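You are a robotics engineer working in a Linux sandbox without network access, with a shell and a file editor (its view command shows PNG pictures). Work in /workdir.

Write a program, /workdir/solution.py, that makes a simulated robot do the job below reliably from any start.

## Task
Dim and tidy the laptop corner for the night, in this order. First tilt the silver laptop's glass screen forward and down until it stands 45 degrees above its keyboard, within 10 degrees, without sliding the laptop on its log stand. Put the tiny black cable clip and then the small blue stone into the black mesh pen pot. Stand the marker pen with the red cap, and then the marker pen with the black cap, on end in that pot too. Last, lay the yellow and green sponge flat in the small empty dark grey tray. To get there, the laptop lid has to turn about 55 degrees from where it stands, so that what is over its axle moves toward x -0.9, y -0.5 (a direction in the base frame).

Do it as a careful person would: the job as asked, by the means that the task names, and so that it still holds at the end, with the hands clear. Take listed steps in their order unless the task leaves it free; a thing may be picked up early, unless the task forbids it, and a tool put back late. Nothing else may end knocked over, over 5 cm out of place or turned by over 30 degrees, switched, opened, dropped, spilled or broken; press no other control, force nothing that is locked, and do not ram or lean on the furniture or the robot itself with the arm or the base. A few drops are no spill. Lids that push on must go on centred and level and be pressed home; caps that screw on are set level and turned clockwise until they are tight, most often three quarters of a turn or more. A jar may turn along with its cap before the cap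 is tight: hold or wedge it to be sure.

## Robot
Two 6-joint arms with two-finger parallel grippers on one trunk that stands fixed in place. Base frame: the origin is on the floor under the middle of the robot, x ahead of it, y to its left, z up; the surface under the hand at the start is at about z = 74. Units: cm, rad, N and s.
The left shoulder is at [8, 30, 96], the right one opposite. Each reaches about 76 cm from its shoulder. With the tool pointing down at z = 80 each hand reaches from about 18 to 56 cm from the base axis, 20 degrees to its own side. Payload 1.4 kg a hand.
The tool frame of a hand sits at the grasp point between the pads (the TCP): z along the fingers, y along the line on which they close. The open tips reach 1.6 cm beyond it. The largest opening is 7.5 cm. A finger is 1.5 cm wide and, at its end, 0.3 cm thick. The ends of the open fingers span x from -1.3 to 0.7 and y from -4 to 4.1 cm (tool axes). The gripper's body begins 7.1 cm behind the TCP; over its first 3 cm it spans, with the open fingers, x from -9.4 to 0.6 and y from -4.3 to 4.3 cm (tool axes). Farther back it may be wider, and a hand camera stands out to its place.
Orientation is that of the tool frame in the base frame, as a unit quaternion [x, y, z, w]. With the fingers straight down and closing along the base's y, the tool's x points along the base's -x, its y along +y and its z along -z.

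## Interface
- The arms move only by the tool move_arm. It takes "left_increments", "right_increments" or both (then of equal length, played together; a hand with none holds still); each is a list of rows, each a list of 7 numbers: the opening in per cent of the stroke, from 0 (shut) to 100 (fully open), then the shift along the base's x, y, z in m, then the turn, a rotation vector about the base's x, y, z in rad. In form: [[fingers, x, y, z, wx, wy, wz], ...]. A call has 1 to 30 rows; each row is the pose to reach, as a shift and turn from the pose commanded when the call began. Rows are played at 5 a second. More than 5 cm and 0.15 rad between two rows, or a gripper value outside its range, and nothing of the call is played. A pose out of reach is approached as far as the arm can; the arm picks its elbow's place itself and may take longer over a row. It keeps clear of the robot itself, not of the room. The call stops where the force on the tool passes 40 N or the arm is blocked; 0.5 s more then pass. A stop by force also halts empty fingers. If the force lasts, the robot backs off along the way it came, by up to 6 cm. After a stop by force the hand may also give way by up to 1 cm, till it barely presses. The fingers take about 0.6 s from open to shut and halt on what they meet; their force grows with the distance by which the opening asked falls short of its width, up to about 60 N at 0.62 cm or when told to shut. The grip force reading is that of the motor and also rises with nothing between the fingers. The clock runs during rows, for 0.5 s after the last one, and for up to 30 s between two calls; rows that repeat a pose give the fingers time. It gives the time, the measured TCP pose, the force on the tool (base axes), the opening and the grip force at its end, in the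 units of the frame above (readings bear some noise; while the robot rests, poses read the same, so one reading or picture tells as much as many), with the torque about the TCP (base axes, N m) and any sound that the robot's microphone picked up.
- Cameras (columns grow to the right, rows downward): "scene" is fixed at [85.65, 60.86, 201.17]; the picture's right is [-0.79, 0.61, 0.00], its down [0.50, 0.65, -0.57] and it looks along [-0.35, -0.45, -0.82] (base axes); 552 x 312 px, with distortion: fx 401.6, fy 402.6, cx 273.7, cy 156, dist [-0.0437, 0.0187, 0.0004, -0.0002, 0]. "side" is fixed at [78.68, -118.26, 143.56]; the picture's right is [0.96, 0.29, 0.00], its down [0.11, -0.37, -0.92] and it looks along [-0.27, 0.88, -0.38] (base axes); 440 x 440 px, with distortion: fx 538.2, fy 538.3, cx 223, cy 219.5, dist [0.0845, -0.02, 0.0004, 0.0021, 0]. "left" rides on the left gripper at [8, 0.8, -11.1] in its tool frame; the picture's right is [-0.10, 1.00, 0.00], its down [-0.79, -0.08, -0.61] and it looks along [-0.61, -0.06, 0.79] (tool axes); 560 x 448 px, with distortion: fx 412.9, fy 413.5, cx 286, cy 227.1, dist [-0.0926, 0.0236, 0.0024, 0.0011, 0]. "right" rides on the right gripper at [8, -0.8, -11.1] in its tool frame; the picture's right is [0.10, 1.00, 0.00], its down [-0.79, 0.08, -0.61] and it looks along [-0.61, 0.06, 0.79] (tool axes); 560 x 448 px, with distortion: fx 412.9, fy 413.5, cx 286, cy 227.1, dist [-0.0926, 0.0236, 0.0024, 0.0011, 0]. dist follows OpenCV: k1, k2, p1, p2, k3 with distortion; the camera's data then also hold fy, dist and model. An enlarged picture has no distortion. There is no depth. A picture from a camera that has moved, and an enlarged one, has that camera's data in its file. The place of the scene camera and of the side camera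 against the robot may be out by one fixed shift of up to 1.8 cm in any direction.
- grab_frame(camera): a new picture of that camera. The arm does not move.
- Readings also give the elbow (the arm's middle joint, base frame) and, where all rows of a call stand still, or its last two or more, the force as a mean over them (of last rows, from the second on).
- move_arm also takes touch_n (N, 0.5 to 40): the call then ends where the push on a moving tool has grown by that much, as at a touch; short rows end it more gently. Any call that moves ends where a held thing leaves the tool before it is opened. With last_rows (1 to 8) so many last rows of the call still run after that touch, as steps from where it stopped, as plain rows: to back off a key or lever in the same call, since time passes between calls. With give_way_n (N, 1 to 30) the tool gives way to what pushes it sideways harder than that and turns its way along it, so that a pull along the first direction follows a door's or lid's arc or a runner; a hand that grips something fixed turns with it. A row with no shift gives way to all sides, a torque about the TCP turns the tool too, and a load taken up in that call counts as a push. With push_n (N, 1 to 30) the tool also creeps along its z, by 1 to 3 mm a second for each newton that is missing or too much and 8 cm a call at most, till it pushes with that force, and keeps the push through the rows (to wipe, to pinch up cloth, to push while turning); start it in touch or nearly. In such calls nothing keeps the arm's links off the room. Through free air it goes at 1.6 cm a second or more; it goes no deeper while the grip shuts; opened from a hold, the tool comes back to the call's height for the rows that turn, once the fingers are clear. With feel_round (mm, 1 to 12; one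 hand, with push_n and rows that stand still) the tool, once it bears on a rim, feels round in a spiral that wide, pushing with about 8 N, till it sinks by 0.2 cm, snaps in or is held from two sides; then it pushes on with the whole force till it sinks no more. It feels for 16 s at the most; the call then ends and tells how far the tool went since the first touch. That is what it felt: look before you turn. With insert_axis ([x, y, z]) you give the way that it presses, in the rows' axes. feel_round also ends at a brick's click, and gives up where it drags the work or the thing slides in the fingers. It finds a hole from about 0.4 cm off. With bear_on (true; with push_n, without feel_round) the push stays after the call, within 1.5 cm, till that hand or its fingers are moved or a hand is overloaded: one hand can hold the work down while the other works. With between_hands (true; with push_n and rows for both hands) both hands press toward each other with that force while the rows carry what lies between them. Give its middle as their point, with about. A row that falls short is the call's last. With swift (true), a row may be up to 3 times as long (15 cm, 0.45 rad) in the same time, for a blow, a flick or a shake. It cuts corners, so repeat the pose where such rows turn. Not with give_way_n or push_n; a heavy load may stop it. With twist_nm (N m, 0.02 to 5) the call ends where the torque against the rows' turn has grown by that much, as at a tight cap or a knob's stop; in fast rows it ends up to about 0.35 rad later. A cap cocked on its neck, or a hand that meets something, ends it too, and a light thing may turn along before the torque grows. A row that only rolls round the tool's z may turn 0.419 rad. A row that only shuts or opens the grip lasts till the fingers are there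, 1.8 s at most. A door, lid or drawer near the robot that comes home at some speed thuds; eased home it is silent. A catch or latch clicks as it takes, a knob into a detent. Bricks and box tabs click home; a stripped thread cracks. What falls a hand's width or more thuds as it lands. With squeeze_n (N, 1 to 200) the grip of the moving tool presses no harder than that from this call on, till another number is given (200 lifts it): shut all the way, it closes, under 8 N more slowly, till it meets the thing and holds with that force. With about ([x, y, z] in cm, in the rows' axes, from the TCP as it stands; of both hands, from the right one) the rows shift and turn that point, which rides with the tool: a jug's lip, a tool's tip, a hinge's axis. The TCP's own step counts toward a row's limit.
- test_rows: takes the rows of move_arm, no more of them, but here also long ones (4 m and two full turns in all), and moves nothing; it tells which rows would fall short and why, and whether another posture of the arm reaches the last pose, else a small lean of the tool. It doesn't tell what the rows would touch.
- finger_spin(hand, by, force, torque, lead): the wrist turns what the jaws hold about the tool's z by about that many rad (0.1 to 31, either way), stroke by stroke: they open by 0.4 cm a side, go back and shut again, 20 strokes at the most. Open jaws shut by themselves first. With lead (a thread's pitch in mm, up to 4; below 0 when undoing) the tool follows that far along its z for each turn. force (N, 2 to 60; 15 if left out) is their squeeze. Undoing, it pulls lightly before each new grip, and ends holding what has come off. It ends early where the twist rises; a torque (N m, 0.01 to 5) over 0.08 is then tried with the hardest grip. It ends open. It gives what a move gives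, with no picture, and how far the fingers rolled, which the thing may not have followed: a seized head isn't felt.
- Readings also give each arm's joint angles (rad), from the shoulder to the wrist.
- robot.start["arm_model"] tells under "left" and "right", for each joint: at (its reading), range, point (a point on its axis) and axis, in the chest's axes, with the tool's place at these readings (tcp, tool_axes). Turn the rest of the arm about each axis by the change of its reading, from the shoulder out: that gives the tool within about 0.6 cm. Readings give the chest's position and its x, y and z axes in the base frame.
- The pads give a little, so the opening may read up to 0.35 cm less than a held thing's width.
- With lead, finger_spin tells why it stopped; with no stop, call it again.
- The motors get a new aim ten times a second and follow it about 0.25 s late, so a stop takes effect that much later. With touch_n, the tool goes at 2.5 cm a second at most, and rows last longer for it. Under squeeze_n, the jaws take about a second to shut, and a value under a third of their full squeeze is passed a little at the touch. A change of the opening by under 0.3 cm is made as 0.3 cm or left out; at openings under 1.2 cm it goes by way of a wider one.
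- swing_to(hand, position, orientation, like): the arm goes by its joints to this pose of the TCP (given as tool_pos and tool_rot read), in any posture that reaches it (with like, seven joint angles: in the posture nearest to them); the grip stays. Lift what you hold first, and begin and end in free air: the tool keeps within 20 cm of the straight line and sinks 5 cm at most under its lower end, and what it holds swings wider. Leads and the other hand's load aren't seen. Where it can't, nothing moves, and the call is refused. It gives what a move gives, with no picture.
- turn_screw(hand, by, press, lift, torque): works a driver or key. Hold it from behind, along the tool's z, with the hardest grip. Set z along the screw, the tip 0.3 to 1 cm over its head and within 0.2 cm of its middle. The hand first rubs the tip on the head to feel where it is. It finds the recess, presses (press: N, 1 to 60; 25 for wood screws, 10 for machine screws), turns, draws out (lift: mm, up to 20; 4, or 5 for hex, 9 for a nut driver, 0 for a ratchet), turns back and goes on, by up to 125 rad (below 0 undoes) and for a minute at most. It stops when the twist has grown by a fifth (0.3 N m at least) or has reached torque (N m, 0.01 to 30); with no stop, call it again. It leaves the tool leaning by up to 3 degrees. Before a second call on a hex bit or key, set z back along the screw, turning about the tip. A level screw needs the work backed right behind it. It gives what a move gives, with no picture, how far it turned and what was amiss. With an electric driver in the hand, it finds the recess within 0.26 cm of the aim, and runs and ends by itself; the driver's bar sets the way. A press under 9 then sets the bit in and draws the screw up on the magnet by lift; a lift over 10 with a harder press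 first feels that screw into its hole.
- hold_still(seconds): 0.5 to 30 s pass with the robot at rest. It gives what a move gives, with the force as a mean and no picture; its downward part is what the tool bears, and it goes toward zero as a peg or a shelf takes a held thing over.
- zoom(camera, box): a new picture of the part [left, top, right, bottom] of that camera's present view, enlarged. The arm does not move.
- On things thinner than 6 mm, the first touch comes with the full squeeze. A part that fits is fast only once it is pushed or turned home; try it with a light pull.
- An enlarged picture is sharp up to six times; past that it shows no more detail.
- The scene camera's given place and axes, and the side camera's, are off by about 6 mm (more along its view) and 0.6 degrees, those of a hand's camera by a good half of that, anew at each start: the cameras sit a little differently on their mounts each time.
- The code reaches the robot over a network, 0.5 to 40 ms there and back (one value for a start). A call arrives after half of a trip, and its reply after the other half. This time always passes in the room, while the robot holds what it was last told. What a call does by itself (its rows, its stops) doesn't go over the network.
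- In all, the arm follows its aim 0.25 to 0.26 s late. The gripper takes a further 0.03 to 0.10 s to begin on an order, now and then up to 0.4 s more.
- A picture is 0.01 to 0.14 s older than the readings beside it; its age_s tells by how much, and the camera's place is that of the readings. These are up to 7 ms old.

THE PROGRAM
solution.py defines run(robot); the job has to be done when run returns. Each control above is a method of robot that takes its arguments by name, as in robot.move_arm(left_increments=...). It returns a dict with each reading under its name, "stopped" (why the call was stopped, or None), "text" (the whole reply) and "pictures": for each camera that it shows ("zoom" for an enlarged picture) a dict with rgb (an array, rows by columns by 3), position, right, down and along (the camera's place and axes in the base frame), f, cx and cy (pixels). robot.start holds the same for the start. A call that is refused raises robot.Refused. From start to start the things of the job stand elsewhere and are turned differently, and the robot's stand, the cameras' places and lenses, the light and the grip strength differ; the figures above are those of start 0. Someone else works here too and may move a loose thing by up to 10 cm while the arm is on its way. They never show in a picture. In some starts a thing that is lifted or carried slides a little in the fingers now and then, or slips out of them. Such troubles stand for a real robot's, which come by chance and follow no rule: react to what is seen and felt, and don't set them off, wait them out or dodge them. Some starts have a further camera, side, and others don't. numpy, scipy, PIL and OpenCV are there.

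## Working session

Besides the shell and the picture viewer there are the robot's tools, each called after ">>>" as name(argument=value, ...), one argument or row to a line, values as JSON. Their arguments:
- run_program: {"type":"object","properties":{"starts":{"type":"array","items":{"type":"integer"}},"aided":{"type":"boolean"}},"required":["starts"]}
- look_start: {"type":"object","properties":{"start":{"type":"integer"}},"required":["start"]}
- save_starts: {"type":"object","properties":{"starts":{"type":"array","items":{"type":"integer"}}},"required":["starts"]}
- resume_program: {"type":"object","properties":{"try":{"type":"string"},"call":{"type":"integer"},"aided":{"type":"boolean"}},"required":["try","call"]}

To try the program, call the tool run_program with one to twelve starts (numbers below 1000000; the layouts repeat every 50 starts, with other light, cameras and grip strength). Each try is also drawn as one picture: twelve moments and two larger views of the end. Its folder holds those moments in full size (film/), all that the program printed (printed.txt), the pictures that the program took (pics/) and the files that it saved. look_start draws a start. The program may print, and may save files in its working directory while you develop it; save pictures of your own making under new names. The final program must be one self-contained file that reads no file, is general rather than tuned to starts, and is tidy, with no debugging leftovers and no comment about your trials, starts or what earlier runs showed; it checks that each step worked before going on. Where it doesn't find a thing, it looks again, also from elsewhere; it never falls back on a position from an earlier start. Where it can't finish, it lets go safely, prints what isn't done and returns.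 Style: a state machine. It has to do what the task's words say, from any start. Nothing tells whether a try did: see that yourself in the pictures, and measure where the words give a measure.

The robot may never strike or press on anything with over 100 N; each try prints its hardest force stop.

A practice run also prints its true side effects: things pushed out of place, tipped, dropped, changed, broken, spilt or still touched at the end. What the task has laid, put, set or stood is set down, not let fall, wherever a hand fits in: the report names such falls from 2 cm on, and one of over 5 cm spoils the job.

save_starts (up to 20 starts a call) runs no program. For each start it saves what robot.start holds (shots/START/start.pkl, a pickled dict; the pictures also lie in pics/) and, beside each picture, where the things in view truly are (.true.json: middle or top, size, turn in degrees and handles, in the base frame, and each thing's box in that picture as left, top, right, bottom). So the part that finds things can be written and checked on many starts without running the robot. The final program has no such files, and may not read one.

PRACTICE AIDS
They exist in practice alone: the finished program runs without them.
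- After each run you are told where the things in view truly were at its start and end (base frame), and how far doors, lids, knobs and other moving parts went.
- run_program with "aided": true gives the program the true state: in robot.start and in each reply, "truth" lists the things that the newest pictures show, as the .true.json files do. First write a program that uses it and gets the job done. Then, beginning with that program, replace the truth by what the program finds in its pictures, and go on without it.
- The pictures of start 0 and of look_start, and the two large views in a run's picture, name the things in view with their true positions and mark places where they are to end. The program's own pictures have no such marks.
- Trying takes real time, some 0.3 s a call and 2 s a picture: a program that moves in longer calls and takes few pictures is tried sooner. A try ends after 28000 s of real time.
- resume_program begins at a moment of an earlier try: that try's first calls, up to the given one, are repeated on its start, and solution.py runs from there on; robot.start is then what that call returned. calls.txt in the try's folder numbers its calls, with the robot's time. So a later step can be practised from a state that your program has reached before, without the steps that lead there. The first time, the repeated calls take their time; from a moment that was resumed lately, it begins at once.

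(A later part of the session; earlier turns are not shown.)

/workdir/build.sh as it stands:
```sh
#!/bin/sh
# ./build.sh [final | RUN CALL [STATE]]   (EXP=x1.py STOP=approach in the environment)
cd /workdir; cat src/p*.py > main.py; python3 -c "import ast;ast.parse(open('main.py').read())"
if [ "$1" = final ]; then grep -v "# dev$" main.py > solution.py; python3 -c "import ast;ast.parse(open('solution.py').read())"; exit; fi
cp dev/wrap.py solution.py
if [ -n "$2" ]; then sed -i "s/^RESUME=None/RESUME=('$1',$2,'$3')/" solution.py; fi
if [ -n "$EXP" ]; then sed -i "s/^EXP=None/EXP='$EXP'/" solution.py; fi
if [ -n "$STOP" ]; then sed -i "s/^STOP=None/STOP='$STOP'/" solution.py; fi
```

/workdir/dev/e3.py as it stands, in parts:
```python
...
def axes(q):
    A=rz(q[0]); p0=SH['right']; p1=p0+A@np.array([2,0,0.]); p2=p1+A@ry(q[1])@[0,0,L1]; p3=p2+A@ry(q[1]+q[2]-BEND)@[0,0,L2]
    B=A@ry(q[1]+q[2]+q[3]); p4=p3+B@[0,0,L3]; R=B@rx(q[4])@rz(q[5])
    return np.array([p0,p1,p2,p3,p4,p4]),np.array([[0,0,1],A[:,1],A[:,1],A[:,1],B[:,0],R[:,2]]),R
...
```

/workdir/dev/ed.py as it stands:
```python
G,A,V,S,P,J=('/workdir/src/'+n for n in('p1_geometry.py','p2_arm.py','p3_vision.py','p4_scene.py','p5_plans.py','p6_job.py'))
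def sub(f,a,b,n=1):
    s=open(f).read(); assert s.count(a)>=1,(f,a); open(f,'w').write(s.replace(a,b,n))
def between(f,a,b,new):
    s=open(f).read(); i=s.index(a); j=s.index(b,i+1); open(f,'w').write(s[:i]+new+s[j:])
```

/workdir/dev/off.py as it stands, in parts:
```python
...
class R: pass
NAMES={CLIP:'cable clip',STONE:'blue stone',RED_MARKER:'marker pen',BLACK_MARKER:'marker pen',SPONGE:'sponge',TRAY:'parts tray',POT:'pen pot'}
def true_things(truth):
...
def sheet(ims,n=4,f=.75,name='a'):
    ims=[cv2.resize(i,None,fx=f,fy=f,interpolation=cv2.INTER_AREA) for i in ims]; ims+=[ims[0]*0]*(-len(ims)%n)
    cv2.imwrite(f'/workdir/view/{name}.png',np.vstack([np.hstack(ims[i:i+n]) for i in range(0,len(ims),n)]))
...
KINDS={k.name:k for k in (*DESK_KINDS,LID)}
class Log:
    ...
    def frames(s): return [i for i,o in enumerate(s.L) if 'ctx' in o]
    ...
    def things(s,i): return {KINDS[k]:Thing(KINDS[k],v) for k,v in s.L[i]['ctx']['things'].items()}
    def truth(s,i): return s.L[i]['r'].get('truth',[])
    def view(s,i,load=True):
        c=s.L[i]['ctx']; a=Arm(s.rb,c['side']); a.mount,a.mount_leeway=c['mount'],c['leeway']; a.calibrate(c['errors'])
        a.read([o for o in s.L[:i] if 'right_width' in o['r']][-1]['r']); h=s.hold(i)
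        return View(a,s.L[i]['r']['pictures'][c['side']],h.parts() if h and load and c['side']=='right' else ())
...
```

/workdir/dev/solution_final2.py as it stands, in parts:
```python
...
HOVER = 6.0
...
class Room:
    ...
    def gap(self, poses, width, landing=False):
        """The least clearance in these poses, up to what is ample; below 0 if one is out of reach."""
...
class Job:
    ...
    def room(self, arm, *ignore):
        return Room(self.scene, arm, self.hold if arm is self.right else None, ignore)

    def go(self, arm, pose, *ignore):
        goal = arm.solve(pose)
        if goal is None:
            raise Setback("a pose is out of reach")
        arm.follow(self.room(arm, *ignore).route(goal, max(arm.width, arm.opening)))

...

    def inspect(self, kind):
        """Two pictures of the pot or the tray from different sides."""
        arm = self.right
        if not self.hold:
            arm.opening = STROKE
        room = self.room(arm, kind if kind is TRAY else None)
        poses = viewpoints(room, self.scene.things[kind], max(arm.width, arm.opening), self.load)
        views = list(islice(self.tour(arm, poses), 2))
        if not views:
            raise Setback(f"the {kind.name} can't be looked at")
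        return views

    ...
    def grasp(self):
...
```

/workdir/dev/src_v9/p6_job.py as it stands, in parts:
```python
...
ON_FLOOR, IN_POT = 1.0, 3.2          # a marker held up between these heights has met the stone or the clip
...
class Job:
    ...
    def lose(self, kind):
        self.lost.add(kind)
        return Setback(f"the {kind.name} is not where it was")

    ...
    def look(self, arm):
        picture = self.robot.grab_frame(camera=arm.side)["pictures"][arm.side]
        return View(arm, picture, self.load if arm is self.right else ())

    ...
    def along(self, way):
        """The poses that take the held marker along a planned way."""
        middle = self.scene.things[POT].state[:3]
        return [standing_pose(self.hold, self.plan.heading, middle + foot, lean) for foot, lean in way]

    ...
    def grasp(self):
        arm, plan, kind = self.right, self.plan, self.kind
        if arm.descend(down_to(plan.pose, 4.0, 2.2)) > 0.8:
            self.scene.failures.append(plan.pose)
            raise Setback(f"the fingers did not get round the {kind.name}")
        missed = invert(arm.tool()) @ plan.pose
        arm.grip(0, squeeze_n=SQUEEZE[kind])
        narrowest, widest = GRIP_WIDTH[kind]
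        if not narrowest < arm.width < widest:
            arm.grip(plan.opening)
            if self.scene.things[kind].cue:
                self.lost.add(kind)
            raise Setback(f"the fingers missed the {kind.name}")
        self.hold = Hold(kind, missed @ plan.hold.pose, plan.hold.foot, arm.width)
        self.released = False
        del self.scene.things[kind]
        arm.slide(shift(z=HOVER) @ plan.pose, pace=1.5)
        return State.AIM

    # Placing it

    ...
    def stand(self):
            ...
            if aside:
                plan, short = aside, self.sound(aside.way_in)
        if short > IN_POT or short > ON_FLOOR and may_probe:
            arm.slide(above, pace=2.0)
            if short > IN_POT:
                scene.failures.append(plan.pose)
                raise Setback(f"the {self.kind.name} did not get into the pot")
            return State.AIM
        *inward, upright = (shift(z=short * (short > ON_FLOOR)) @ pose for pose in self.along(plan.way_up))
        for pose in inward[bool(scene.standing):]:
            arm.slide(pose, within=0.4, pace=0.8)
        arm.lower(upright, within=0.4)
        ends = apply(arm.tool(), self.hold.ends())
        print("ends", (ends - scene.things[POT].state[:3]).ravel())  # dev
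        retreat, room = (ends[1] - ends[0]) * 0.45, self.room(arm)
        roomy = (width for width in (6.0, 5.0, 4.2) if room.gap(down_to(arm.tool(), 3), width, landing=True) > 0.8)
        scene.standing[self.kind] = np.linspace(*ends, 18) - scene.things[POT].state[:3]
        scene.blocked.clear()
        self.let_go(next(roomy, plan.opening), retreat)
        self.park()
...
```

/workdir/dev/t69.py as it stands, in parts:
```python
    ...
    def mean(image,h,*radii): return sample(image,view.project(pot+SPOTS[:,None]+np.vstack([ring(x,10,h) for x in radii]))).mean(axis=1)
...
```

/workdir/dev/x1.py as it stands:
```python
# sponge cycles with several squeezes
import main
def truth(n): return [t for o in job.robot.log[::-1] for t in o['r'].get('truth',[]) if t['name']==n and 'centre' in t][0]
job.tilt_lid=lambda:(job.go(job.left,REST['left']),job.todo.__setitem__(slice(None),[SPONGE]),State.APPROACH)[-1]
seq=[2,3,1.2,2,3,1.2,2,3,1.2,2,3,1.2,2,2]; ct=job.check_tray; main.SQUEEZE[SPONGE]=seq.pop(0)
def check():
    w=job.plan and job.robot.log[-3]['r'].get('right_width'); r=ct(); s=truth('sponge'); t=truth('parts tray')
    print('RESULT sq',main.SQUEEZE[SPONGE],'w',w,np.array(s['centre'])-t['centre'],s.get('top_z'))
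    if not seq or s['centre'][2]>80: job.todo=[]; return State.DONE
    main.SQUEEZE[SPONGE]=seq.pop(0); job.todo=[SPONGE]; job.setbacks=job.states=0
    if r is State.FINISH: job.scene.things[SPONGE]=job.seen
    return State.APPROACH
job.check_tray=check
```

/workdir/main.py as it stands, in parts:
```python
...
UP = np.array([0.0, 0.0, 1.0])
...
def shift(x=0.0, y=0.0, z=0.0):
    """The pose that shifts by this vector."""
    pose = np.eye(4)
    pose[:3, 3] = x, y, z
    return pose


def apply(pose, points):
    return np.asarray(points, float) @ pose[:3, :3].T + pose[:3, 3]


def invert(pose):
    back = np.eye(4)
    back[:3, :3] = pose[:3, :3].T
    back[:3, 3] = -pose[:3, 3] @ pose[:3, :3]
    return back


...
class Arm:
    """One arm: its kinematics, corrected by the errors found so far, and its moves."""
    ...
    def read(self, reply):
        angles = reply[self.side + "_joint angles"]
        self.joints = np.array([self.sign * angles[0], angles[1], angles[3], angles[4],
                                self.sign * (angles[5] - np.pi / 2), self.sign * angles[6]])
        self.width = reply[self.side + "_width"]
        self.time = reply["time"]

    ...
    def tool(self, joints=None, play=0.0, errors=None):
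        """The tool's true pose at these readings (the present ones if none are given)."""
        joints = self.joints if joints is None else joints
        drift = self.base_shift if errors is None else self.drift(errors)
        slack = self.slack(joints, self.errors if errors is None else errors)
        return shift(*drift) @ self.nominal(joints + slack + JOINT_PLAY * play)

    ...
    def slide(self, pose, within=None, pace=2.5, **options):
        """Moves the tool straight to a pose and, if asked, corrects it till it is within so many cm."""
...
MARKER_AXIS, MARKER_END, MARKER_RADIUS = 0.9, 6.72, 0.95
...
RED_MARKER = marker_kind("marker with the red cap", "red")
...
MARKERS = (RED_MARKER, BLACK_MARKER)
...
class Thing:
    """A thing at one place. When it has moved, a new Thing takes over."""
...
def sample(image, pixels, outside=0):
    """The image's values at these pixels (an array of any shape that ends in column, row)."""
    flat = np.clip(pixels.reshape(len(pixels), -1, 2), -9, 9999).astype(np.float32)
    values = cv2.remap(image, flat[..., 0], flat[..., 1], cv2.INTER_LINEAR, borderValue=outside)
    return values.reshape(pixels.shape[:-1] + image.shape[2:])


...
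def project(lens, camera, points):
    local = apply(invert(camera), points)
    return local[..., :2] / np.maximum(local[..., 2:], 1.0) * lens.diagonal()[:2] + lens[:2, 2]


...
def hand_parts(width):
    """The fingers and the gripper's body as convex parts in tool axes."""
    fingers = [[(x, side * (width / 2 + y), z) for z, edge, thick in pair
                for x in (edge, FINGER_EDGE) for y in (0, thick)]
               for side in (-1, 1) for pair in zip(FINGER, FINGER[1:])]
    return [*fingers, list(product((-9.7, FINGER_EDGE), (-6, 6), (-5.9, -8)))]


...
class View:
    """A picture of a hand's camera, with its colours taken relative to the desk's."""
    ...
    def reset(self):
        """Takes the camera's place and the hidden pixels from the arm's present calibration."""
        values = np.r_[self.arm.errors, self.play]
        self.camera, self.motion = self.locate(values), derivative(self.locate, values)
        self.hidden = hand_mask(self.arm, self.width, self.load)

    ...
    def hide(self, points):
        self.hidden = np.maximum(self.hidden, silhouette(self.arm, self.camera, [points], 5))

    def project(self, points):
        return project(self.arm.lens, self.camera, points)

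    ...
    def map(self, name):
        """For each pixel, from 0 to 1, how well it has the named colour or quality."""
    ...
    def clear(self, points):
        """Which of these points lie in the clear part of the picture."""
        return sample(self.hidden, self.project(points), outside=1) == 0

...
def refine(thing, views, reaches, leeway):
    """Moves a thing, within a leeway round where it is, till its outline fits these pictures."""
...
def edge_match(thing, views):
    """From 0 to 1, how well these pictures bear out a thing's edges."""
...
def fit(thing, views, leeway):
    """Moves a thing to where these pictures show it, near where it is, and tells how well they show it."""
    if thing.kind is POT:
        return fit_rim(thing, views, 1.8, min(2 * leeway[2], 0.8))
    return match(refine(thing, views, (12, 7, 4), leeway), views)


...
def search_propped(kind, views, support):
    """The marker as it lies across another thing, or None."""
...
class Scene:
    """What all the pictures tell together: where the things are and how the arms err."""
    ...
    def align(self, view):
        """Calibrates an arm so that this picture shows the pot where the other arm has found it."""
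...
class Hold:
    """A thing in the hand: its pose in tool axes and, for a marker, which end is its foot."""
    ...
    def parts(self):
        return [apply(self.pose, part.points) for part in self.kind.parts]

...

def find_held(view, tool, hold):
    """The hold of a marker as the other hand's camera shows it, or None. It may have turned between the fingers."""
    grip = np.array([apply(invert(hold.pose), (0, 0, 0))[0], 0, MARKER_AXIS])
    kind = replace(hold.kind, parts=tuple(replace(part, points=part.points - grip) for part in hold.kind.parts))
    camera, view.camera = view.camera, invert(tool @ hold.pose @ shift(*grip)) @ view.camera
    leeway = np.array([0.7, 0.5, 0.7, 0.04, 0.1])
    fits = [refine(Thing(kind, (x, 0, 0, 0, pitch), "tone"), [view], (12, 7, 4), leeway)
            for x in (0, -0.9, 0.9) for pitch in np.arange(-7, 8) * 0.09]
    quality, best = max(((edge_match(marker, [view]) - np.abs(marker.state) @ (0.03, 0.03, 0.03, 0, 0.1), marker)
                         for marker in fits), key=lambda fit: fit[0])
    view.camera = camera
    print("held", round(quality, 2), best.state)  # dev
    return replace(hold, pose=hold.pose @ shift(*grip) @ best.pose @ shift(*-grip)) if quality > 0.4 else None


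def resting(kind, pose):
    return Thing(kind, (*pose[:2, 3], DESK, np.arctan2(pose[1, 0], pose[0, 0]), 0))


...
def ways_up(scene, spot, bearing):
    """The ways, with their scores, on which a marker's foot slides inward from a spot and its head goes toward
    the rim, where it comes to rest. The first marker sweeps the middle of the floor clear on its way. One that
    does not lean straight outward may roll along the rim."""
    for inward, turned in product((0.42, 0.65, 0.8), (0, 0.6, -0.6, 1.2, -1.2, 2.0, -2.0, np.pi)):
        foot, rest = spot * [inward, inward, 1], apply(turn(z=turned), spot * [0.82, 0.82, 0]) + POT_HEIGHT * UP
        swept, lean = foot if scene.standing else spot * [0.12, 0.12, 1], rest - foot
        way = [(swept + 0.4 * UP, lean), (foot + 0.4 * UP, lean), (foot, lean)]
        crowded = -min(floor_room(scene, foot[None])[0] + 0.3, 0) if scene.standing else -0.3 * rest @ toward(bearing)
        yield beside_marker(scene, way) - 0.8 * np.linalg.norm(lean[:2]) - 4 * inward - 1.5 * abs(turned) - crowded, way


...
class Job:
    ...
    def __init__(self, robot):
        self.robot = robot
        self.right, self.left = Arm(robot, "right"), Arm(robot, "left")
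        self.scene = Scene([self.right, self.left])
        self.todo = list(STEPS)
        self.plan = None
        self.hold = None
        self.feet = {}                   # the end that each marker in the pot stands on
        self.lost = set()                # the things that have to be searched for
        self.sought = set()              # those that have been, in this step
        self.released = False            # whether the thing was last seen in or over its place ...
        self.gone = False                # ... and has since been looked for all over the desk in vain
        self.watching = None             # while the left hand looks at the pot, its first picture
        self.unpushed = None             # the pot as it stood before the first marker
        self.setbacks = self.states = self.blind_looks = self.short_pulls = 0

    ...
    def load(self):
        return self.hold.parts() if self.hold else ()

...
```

```bash
cd /workdir && cat > /tmp/e.py <<'E'
from ed import *
s=open(P).read()
a=s.index('def find_held('); b=s.index('def resting(')
new='''def fit_held(view, tool, hold, grip, slides):
    """How well a picture shows a held marker as gripped at about this place of its length, and the pose that
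    it then has in tool axes. It may have turned between the fingers."""
    pivot = hold.pose @ shift(apply(invert(hold.pose), (0, 0, 0))[0], 0, MARKER_AXIS)
    grip = np.array([grip, 0, MARKER_AXIS])
    kind = replace(hold.kind, parts=tuple(replace(part, points=part.points - grip) for part in hold.kind.parts))
    camera, view.camera = view.camera, invert(tool @ pivot) @ view.camera
    leeway = np.array([0.7, 0.5, 0.7, 0.04, 0.1])
    fits = [refine(Thing(kind, (x, 0, 0, 0, pitch), "tone"), [view], (12, 7, 4), leeway)
            for x in slides for pitch in np.arange(-7, 8) * 0.09]
    quality, best = max(((edge_match(marker, [view]) - np.abs(marker.state) @ (0.03, 0.03, 0.03, 0, 0.1), marker)
                         for marker in fits), key=lambda fit: fit[0])
    view.camera = camera
    return quality, pivot @ best.pose @ shift(*-grip)


def find_held(view, tool, hold):
    """The hold of a marker as the other hand's camera shows it, or None. A marker that was moved just before
    the fingers shut may be gripped anywhere along its length."""
    quality, pose = fit_held(view, tool, hold, apply(invert(hold.pose), (0, 0, 0))[0], (0, -0.9, 0.9))
    print("held", round(quality, 2))  # dev
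    if quality < 0.72:
        fits = [fit_held(view, tool, hold, grip, (0,)) for grip in np.linspace(-6, 6, 13)]
        quality, pose = max([(quality + 0.08, pose)] + fits, key=lambda fit: fit[0])
        print("wide", round(quality, 2), pose[:3, 3] - hold.pose[:3, 3])  # dev
    return replace(hold, pose=pose) if quality > 0.48 else None


'''
open(P,'w').write(s[:a]+new+s[b:])
E
PYTHONPATH=dev python3 /tmp/e.py && cat src/p*.py > main.py && cd dev && cat > t124.py <<'E'
from off import *
import os
from multiprocessing import Pool
cv2.setNumThreads(1)
def one(run):
    run=os.path.basename(run); out=[]
    try: G=Log(run)
    except Exception: return out
    F=G.frames()
    for i in F:
        c=G.L[i]['ctx']
        if c['side']!='left' or not c['hold'] or c['watching']: continue
        nxt=[j for j in F if j>i and G.L[j]['ctx']['side']=='left']
        try: v=G.view(i)
        except Exception as e: continue
        hold=G.hold(i); tool=c['tool']
        S=Scene([Arm(G.rb,'right'),v.arm]); S.things=G.things(i)
        for part in hand_parts(c['rwidth']): pass
        sys.stdout=open(os.devnull,'w')
        try: S.align(v)
        except Exception as e: sys.stdout=sys.__stdout__; print(run,i,repr(e)); continue
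        sys.stdout=sys.__stdout__
        v.reset()
        for part in hand_parts(c['rwidth']): v.hide(apply(tool,part))
        g0=apply(invert(hold.pose),(0,0,0))[0]; t=time.time()
        q,p=fit_held(v,tool,hold,g0,(0,-.9,.9)); t1=time.time()-t
        W=[fit_held(v,tool,hold,g,(0,)) for g in np.linspace(-6,6,13)]
        gs=np.array([apply(invert(w[1]),(0,0,0))[0] for w in W]); qs=np.array([w[0] for w in W]); g1=apply(invert(p),(0,0,0))[0]
        far=np.abs(gs-g1)>1.2; k=np.where(far,qs,-1).argmax()
        print(f'{run} {i} {hold.kind.name[16:19]} foot {hold.foot} planned {g0:.1f} narrow {q:.2f} at {g1:.1f} far {qs[k]:.2f} at {gs[k]:.1f} t {t1:.1f}/{time.time()-t:.1f}',np.round(qs,2),flush=True)
with Pool(2) as P: P.map(one,sys.argv[1:],1)
E
grep -n "def align" -A24 ../src/p4_scene.py; time OMP_NUM_THREADS=1 python3 t124.py 044_start68 050_start214 067_start403 067_start411
```

```text
187:    def align(self, view):
188-        """Calibrates an arm so that this picture shows the pot where the other arm has found it."""
189-        pot = self.things[POT].copy()
190-        sightings = [Thing(POT, pot.state + [0, 0, lift, 0, 0]) for lift in (0, -1.2, 1.2)]
191-        quality, sighting = max(((fit_rim(seed, [view], 4.0), seed) for seed in sightings), key=lambda find: find[0])
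192-        print("align", round(quality, 2), sighting.state[:3] - pot.state[:3])  # dev
193-        if quality > 0.7 * SURE:
194-            pot.leeway = np.array([0.1, 0.1, 0.03, 1.0, 1e-3])
195-            self.views.append(view)
196-            self.attach(pot, view, sighting)
197-            self.adjust((100, 30, 10, 4, 2), [view.arm])
198-            self.views.pop()
199-
200-    def find_lid(self, view):
201-        """The lid as this picture shows it, or None."""
202-        quality, sighting = search_lid(view)
203-        if quality < SURE:
204-            return None
205-        self.views.append(view)
206-        self.attach(self.things.setdefault(LID, sighting.copy()), view, sighting)
207-        view.reset()
208-        self.adjust((100, 30, 10, 4, 2))
209-        return sighting
210-
211-    def measure_lid(self, view):
050_start214 129 red foot 1 planned -5.0 narrow 0.56 at -4.7 far 0.71 at 1.9 t 1.6/8.6 [0.45 0.46 0.51 0.54 0.52 0.49 0.63 0.64 0.71 0.71 0.5  0.54 0.6 ]
044_start68 96 red foot -1 planned 5.4 narrow 0.56 at 3.8 far 0.56 at 5.3 t 2.3/10.8 [0.   0.   0.4  0.45 0.45 0.44 0.45 0.44 0.5  0.5  0.54 0.57 0.56]
050_start214 163 bla foot -1 planned 5.1 narrow 0.76 at 5.1 far 0.62 at 0.7 t 2.0/9.1 [0.45 0.45 0.38 0.48 0.36 0.55 0.62 0.55 0.62 0.61 0.68 0.76 0.7 ]
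044_start68 141 bla foot -1 planned 5.0 narrow 0.80 at 5.0 far 0.66 at 3.7 t 2.0/10.2 [0.21 0.28 0.35 0.36 0.47 0.4  0.35 0.42 0.44 0.66 0.67 0.79 0.74]
067_start403 96 red foot 1 planned -5.0 narrow 0.86 at -5.7 far 0.71 at -1.0 t 1.8/10.3 [0.87 0.86 0.82 0.7  0.57 0.71 0.7  0.48 0.44 0.45 0.33 0.32 0.36]
067_start411 101 red foot 1 planned -5.0 narrow 0.80 at -5.2 far 0.70 at -3.3 t 1.9/10.4 [0.76 0.8  0.68 0.7  0.67 0.69 0.69 0.61 0.52 0.45 0.36 0.36 0.3 ]
067_start403 144 bla foot -1 planned 4.4 narrow 0.83 at 4.4 far 0.59 at 5.9 t 1.9/9.9 [0.26 0.35 0.38 0.54 0.52 0.5  0.49 0.5  0.51 0.75 0.82 0.75 0.59]
067_start411 142 bla foot -1 planned 4.9 narrow 0.81 at 4.9 far 0.61 at 3.3 t 2.0/8.7 [0.31 0.29 0.34 0.29 0.49 0.44 0.47 0.4  0.46 0.61 0.75 0.81 0.78]
real	0m47.702s
user	1m24.597s
sys	0m2.968s
```

```bash
cd /workdir && cp dev/src_v9/p5_plans.py src/p5_plans.py && cat src/p*.py > main.py && grep -n "def marker_likeness" -A22 src/p3_vision.py && cd dev && cat > t125.py <<'E'
from off import *
import os
from multiprocessing import Pool
cv2.setNumThreads(1)
def one(run):
    run=os.path.basename(run); out=[]
    try: G=Log(run)
    except Exception: return out
    prev=None
    for i in G.frames():
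        c=G.L[i]['ctx']
        if c['side']!='right' or not c['hold'] or 'marker' not in c['hold'][0]: continue
        try: v=G.view(i,load=False)
        except Exception: continue
        hold=G.hold(i); tool=v.arm.tool()
        M=[t for t in G.truth(i) if t['name']=='marker pen' and 'centre' in t and t['centre'][2]>84]
        true=apply(invert(tool),np.array(M[0]['centre'])) if M else None
        out.append(dict(run=run,i=i,kind=hold.kind.name,pose=hold.pose,foot=hold.foot,width=hold.width,rgb=v.rgb,hidden=v.hidden,desk=v.desk_colour,lens=v.arm.lens,cam=invert(tool)@v.camera,true=true))
    return out
with Pool(2) as P: R=[r for o in P.map(one,sys.argv[1:],1) for r in o]
pickle.dump(R,open('/tmp/own.pkl','wb')); print(len(R))
ims=[]
for r in [r for r in R if (r['run'],r['i']) in (('044_start68',91),('050_start214',124))]+R[3::29][:10]:
    im=np.clip(255*(r['rgb'][:,:,::-1]/255)**.7,0,255).astype(np.uint8); im[r['hidden']>0]//=2
    for x in np.arange(-6.5,6.6,.5):
        p=project(r['lens'],r['cam'],apply(r['pose'],(x,0,.9)))
        cv2.circle(im,tuple(p.round().astype(int).tolist()),3,(0,255,0) if x>1.95 or x<-6 else (255,0,0),-1)
    cv2.putText(im,f"{r['run']} {r['i']} foot {r['foot']}",(5,440),0,.8,(0,255,255)); ims.append(im)
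sheet(ims,4,.6)
E
time OMP_NUM_THREADS=1 python3 t125.py ../runs/04[4-9]_* ../runs/05[0-9]_* ../runs/06[0147]_*
```

```text
551:def marker_likeness(kind, views, lines, xs):
552-    """From 0 to 1, how well these pictures show a marker on each of many lines. A line is given by its points,
553-    which lie at these x of the marker's own axes."""
554-    coloured, total, seen = np.abs(xs + 2) > 4, 0, 0
555-    for view in views:
556-        across = np.cross(lines[:, -1:] - lines[:, :1], lines[:, :1] - view.camera[:3, 3])
557-        across /= np.linalg.norm(across, axis=2, keepdims=True)
558-        pixels = [view.project(lines + offset * across) for offset in (-0.55, 0.55, -1.2, 1.2)]
559-        inside = [np.where(coloured, sample(view.map(kind.parts[0].colour), at), sample(view.map("white"), at))
560-                  for at in pixels[:2]]
561-        tones = [sample(view.map("tone"), at) for at in pixels]
562-        steps = [np.tanh(np.linalg.norm(tones[side] - tones[side + 2], axis=2) / 0.5) for side in (0, 1)]
563-        shown = sample(view.hidden, pixels[0], outside=1) == 0
564-        total += (np.minimum(*inside) * (steps[0] + steps[1]) / 2 * shown).sum(axis=1)
565-        seen += shown.sum(axis=1)
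566-    return total / np.maximum(seen, 0.6 * len(xs) * len(views))
567-
568-
569-def search_propped(kind, views, support):
570-    """The marker as it lies across another thing, or None."""
571-    xs = np.linspace(-6.35, 6.35, 13)
572-
573-    def best(states, count):
312
real	0m52.664s
user	0m49.520s
sys	0m43.110s
```

View /workdir/view/a.png

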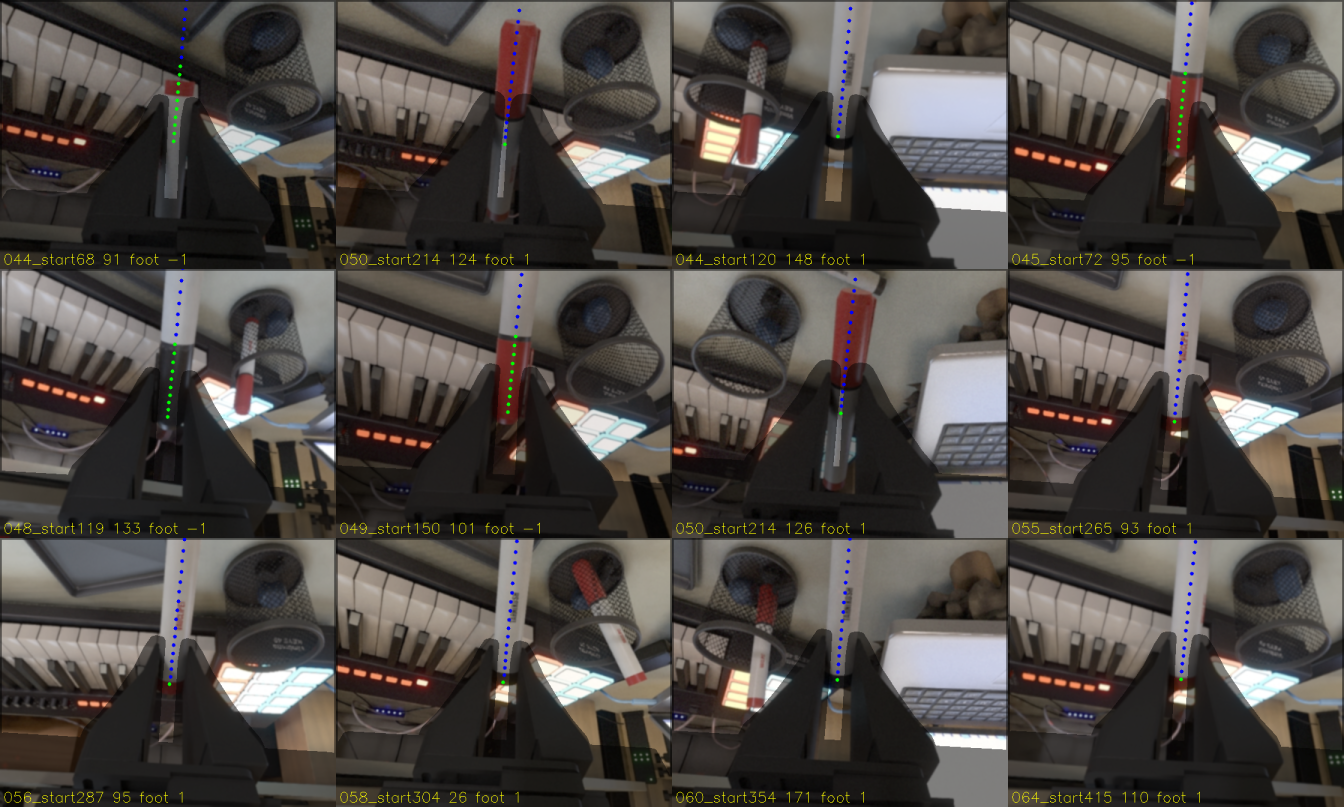

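```bash
cd /workdir && cat > /tmp/e.py <<'E'
from ed import *
s=open(V).read()
a=s.index('def search_propped(')
new='''def marker_colours(view, kind, pose):
    """From 0 to 1, how well the worst centimetre in view of a marker at this pose has its cap's or barrel's colour."""
    worst = 1.0
    for colour, start, end in ((kind.parts[0].colour, 3.2, 5.6), ("white", -4.8, 0.7)):
        xs = np.arange(start, end, 0.25)
        points = apply(pose, np.array([[(x, y, MARKER_AXIS) for y in (-0.5, 0, 0.5)] for x in xs]))
        shares = sample(view.map(colour), view.project(points)).max(axis=1)[view.clear(points)[:, 1]]
        if len(shares) >= 4:
            worst = min(worst, np.convolve(shares, np.ones(4) / 4, "valid").min())
    return worst


'''
open(V,'w').write(s[:a]+new+s[a:])
E
PYTHONPATH=dev python3 /tmp/e.py && cat src/p*.py > main.py && cd dev && cat > t126.py <<'E'
from off import *
R=pickle.load(open('/tmp/own.pkl','rb')); out=[]
for r in R:
    v=View.__new__(View); v.arm=type('A',(),dict(lens=r['lens'])); v.rgb=r['rgb']; v.hidden=r['hidden']; v.desk_colour=r['desk']; v.camera=r['cam']; v.maps={}
    K=KINDS[r['kind']]
    q=[marker_colours(v,K,r['pose']@shift(s*r['foot'])) for s in (0,-.9,.9,-3,-4,-6,-9)]
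    err=None if r['true'] is None else r['true']-apply(r['pose'],(0,0,.9))
    out.append(q+[r['foot'],K is RED_MARKER])
    if q[0]<.75: print(r['run'],r['i'],r['kind'][16:19],r['foot'],np.array(q),err)
out=np.array(out)
for f in (1,-1):
  for red in (1,0):
    o=out[(out[:,-2]==f)&(out[:,-1]==red)]; print('foot',f,'red',red,len(o),'share<0.4',(o[:,:7]<.4).mean(axis=0))
E
python3 t126.py
```

```text
044_start68 91 red -1 [0. 0. 0. 0. 0. 0. 1.] [-8.46 -0.45 -4.05]
044_start68 93 red -1 [0. 0. 0. 0. 0. 0. 0.] [-8.4  -0.49 -3.88]
050_start214 124 red 1 [0. 0. 0. 0. 0. 1. 0.] [-6.11  0.12 -0.51]
050_start214 126 red 1 [0. 0. 0. 0. 0. 1. 0.] [-5.88 -0.11 -0.59]
055_start267 106 red 1 [0.59 0.18 1.   0.   0.   0.   0.  ] [ 0.11 -0.16 -0.02]
067_start417 103 red 1 [0.39 0.   1.   0.   0.   0.   0.  ] [ 0.53 -0.07 -0.24]
foot 1 red 1 64 share<0.4 [0.05 0.08 0.03 0.98 1.   0.97 1.  ]
foot 1 red 0 78 share<0.4 [0.   0.03 0.   1.   1.   1.   1.  ]
foot -1 red 1 82 share<0.4 [0.02 0.02 0.02 1.   1.   1.   0.99]
foot -1 red 0 88 share<0.4 [0.   0.   0.   0.98 1.   1.   1.  ]
```

```bash
cd /workdir/dev && python3 - <<'E'
import re,glob,pickle,numpy as np,collections
R=pickle.load(open('/tmp/rel.pkl','rb')); by=collections.defaultdict(list)
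for r in R: by[r[0]].append(r)
rows=[]
for run,rs in by.items():
    t=open(f'/workdir/runs/{run}/trace.txt').read()
    ev=re.findall(r'short (-?[\d.]+) spot[^\n]*\nends \[([^\]]*)\]',t)
    if len(ev)!=len(rs): continue
    for (s,e),r in zip(ev,rs):
        s=float(s); z=float(e.split()[2])-.4
        if s<=1 and r[4][4,1]<2: rows.append((z-max(s,0),z,s,r[4][4,1]-.08,r[4][6,1],run,r[2]))
A=np.array([r[:4] for r in rows]); print(len(A),np.percentile(A[:,0],[5,50,90,95,99]),np.corrcoef(A.T)[3])
for r in sorted(rows,key=lambda r:-r[0])[:12]: print(np.round(r[:5],2),r[5:])
print()
for r in sorted(rows,key=lambda r:-r[3])[:10]: print(np.round(r[:5],2),r[5:])
E
```

```text
136 [-0.27   -0.025   0.19    0.2425  0.3   ] [ 0.51345858  0.08925833 -0.42869395  1.        ]
[0.38 0.38 0.   0.32 0.  ] ('061_start328', 1)
[0.3  0.33 0.03 0.42 0.  ] ('045_start158', 0)
[ 0.3   0.3  -0.03  0.22  0.1 ] ('048_start128', 0)
[ 0.3   0.3  -0.18  0.72  0.1 ] ('067_start411', 0)
[ 0.28  0.28 -0.02  0.22  0.  ] ('045_start158', 1)
[0.27 0.36 0.09 0.42 0.1 ] ('054_start229', 0)
[0.25 0.3  0.05 0.32 0.  ] ('055_start267', 0)
[ 0.24  0.24 -0.    0.52  0.  ] ('044_start68', 1)
[ 0.24  0.24 -0.05  0.42  0.  ] ('061_start333', 1)
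[0.23 0.27 0.04 0.32 0.  ] ('050_start211', 1)
[ 0.23  0.23 -0.02  0.32  0.1 ] ('064_start449', 0)
[0.21 0.27 0.06 0.62 0.6 ] ('048_start88', 0)

[0.13 0.36 0.23 0.82 0.1 ] ('061_start313', 0)
[-0.1  -0.01  0.09  0.72  0.  ] ('054_start231', 0)
[0.09 0.1  0.01 0.72 0.1 ] ('054_start234', 1)
[ 0.3   0.3  -0.18  0.72  0.1 ] ('067_start411', 0)
[ 0.05  0.05 -0.15  0.72  0.1 ] ('067_start417', 0)
[0.21 0.27 0.06 0.62 0.6 ] ('048_start88', 0)
[ 0.24  0.24 -0.    0.52  0.  ] ('044_start68', 1)
[ 0.02  0.02 -0.08  0.52  0.  ] ('045_start163', 1)
[0.3  0.33 0.03 0.42 0.  ] ('045_start158', 0)
[0.06 0.22 0.16 0.42 0.  ] ('050_start209', 1)
```

```bash
cd /workdir && cat > /tmp/e.py <<'E'
from ed import *
def rep(f,a,b):
    s=open(f).read(); assert s.count(a)==1,(a,s.count(a)); open(f,'w').write(s.replace(a,b))
rep(V,'("white", -4.8, 0.7)','("white", -4.3, 0.7)')
rep(P,'''        way = [(swept + 0.4 * UP, lean), (foot + 0.4 * UP, lean), (foot, lean)]
''','''        way = [(swept + 0.4 * UP, lean), (foot, lean)]
''')
rep(J,'''        *inward, upright = (shift(z=short * (short > ON_FLOOR)) @ pose for pose in self.along(plan.way_up))
        for pose in inward[bool(scene.standing):]:
            arm.slide(pose, within=0.4, pace=0.8)
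''','''        inward, upright = (shift(z=short * (short > ON_FLOOR)) @ pose for pose in self.along(plan.way_up))
        arm.slide(inward, within=0.4, pace=0.8)
''')
rep(J,'''        self.hold = Hold(kind, missed @ plan.hold.pose, plan.hold.foot, arm.width)
        self.released = False
''','''        hold = Hold(kind, missed @ plan.hold.pose, plan.hold.foot, arm.width)
        if kind in MARKERS: print("colours", round(marker_colours(self.look(arm), kind, arm.tool() @ hold.pose), 2))  # dev
        if kind in MARKERS and self.setbacks < 3 and marker_colours(self.look(arm), kind, arm.tool() @ hold.pose) < 0.25:
            arm.grip(plan.opening)
            raise self.lose(kind)
        self.hold, self.released = hold, False
''')
E
PYTHONPATH=dev python3 /tmp/e.py && cat dev/x10.py; awk 'length>120' src/p6_job.py
```

```text
# practice: the clip and the stone are each let go once over the tray or the sponge; the job then goes on as it is
rng=np.random.default_rng(int(abs(job.robot.start['pictures']['right']['rgb'].sum()))%100000)
flip=rng.integers(2); done=set(); aim=job.aim
def aim2():
    a,S,h=job.right,job.scene,job.hold; k=h.kind
    if k in done or k not in (CLIP,STONE): return aim()
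    done.add(k)
    on={CLIP:(TRAY,SPONGE)[flip],STONE:(SPONGE,TRAY)[flip]}[k]
    t=S.things[on]; room=job.room(a)
    for n in range(300):
        r=(3.5,2) if on is TRAY else (1.5,1)
        p=apply(t.pose,(*(rng.uniform(-1,1,2)*r),on.size[2]+rng.uniform(1,2)))
        pose=shift(*p)@turn(z=rng.uniform(-np.pi,np.pi))@invert(h.pose)
        if room.gap([pose,shift(z=5)@pose],h.width+2)>.6 and a.solve(pose) is not None: break
    job.go(a,shift(z=5)@pose); a.slide(pose); print('DROP',k.name,on.name,p)
    job.let_go(h.width+2,5*UP)
    raise Setback('DROPPED '+k.name+' on '+on.name)
job.aim=aim2
        if kind in MARKERS: print("colours", round(marker_colours(self.look(arm), kind, arm.tool() @ hold.pose), 2))  # dev
        if kind in MARKERS and self.setbacks < 3 and marker_colours(self.look(arm), kind, arm.tool() @ hold.pose) < 0.25:
```

```bash
cd /workdir && cat > /tmp/e.py <<'E'
from ed import *
def rep(f,a,b):
    s=open(f).read(); assert s.count(a)==1,(a,s.count(a)); open(f,'w').write(s.replace(a,b))
rep(J,'''        if kind in MARKERS: print("colours", round(marker_colours(self.look(arm), kind, arm.tool() @ hold.pose), 2))  # dev
        if kind in MARKERS and self.setbacks < 3 and marker_colours(self.look(arm), kind, arm.tool() @ hold.pose) < 0.25:
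''','''        if kind in MARKERS and self.setbacks < 3 and not self.shows_gripped(hold):
''')
rep(J,'''    def inspect(self, kind):
''','''    def shows_gripped(self, hold):
        """Whether the fingers have a marker where they should. One that has been moved along its length still
        comes between them."""
        colours = marker_colours(self.look(self.right), hold.kind, self.right.tool() @ hold.pose)
        print("colours", round(colours, 2))  # dev
        return colours > 0.25

    def inspect(self, kind):
''')
E
PYTHONPATH=dev python3 /tmp/e.py && cat > dev/x11.py <<'E'
# practice: one marker is first gripped some cm off the planned place along its length; the job then goes on as it is
rng=np.random.default_rng(int(abs(job.robot.start['pictures']['right']['rgb'].sum()))%100000)
which=MARKERS[rng.integers(2)]; done=set(); grasp=job.grasp
def grasp2():
    a,S,p,k=job.right,job.scene,job.plan,job.kind
    if k is which and not done and p.hold.foot:
        done.add(k); axis=S.things[k].pose[:3,0]*p.hold.foot; room=job.room(a,k)
        for n in range(30):
            s=rng.uniform(3.5,10); pose=shift(*(s*axis))@p.pose
            if room.gap([pose,shift(z=HOVER)@pose],p.opening,landing=True)>.3:
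                job.go(a,shift(z=HOVER)@pose); p.pose=pose; print('OFFSET',round(s,1),k.name,p.hold.foot); break
    return grasp()
job.grasp=grasp2
E
EXP=x11.py ./build.sh && grep -n "^EXP" solution.py
```

```text
9:EXP='x11.py'
```

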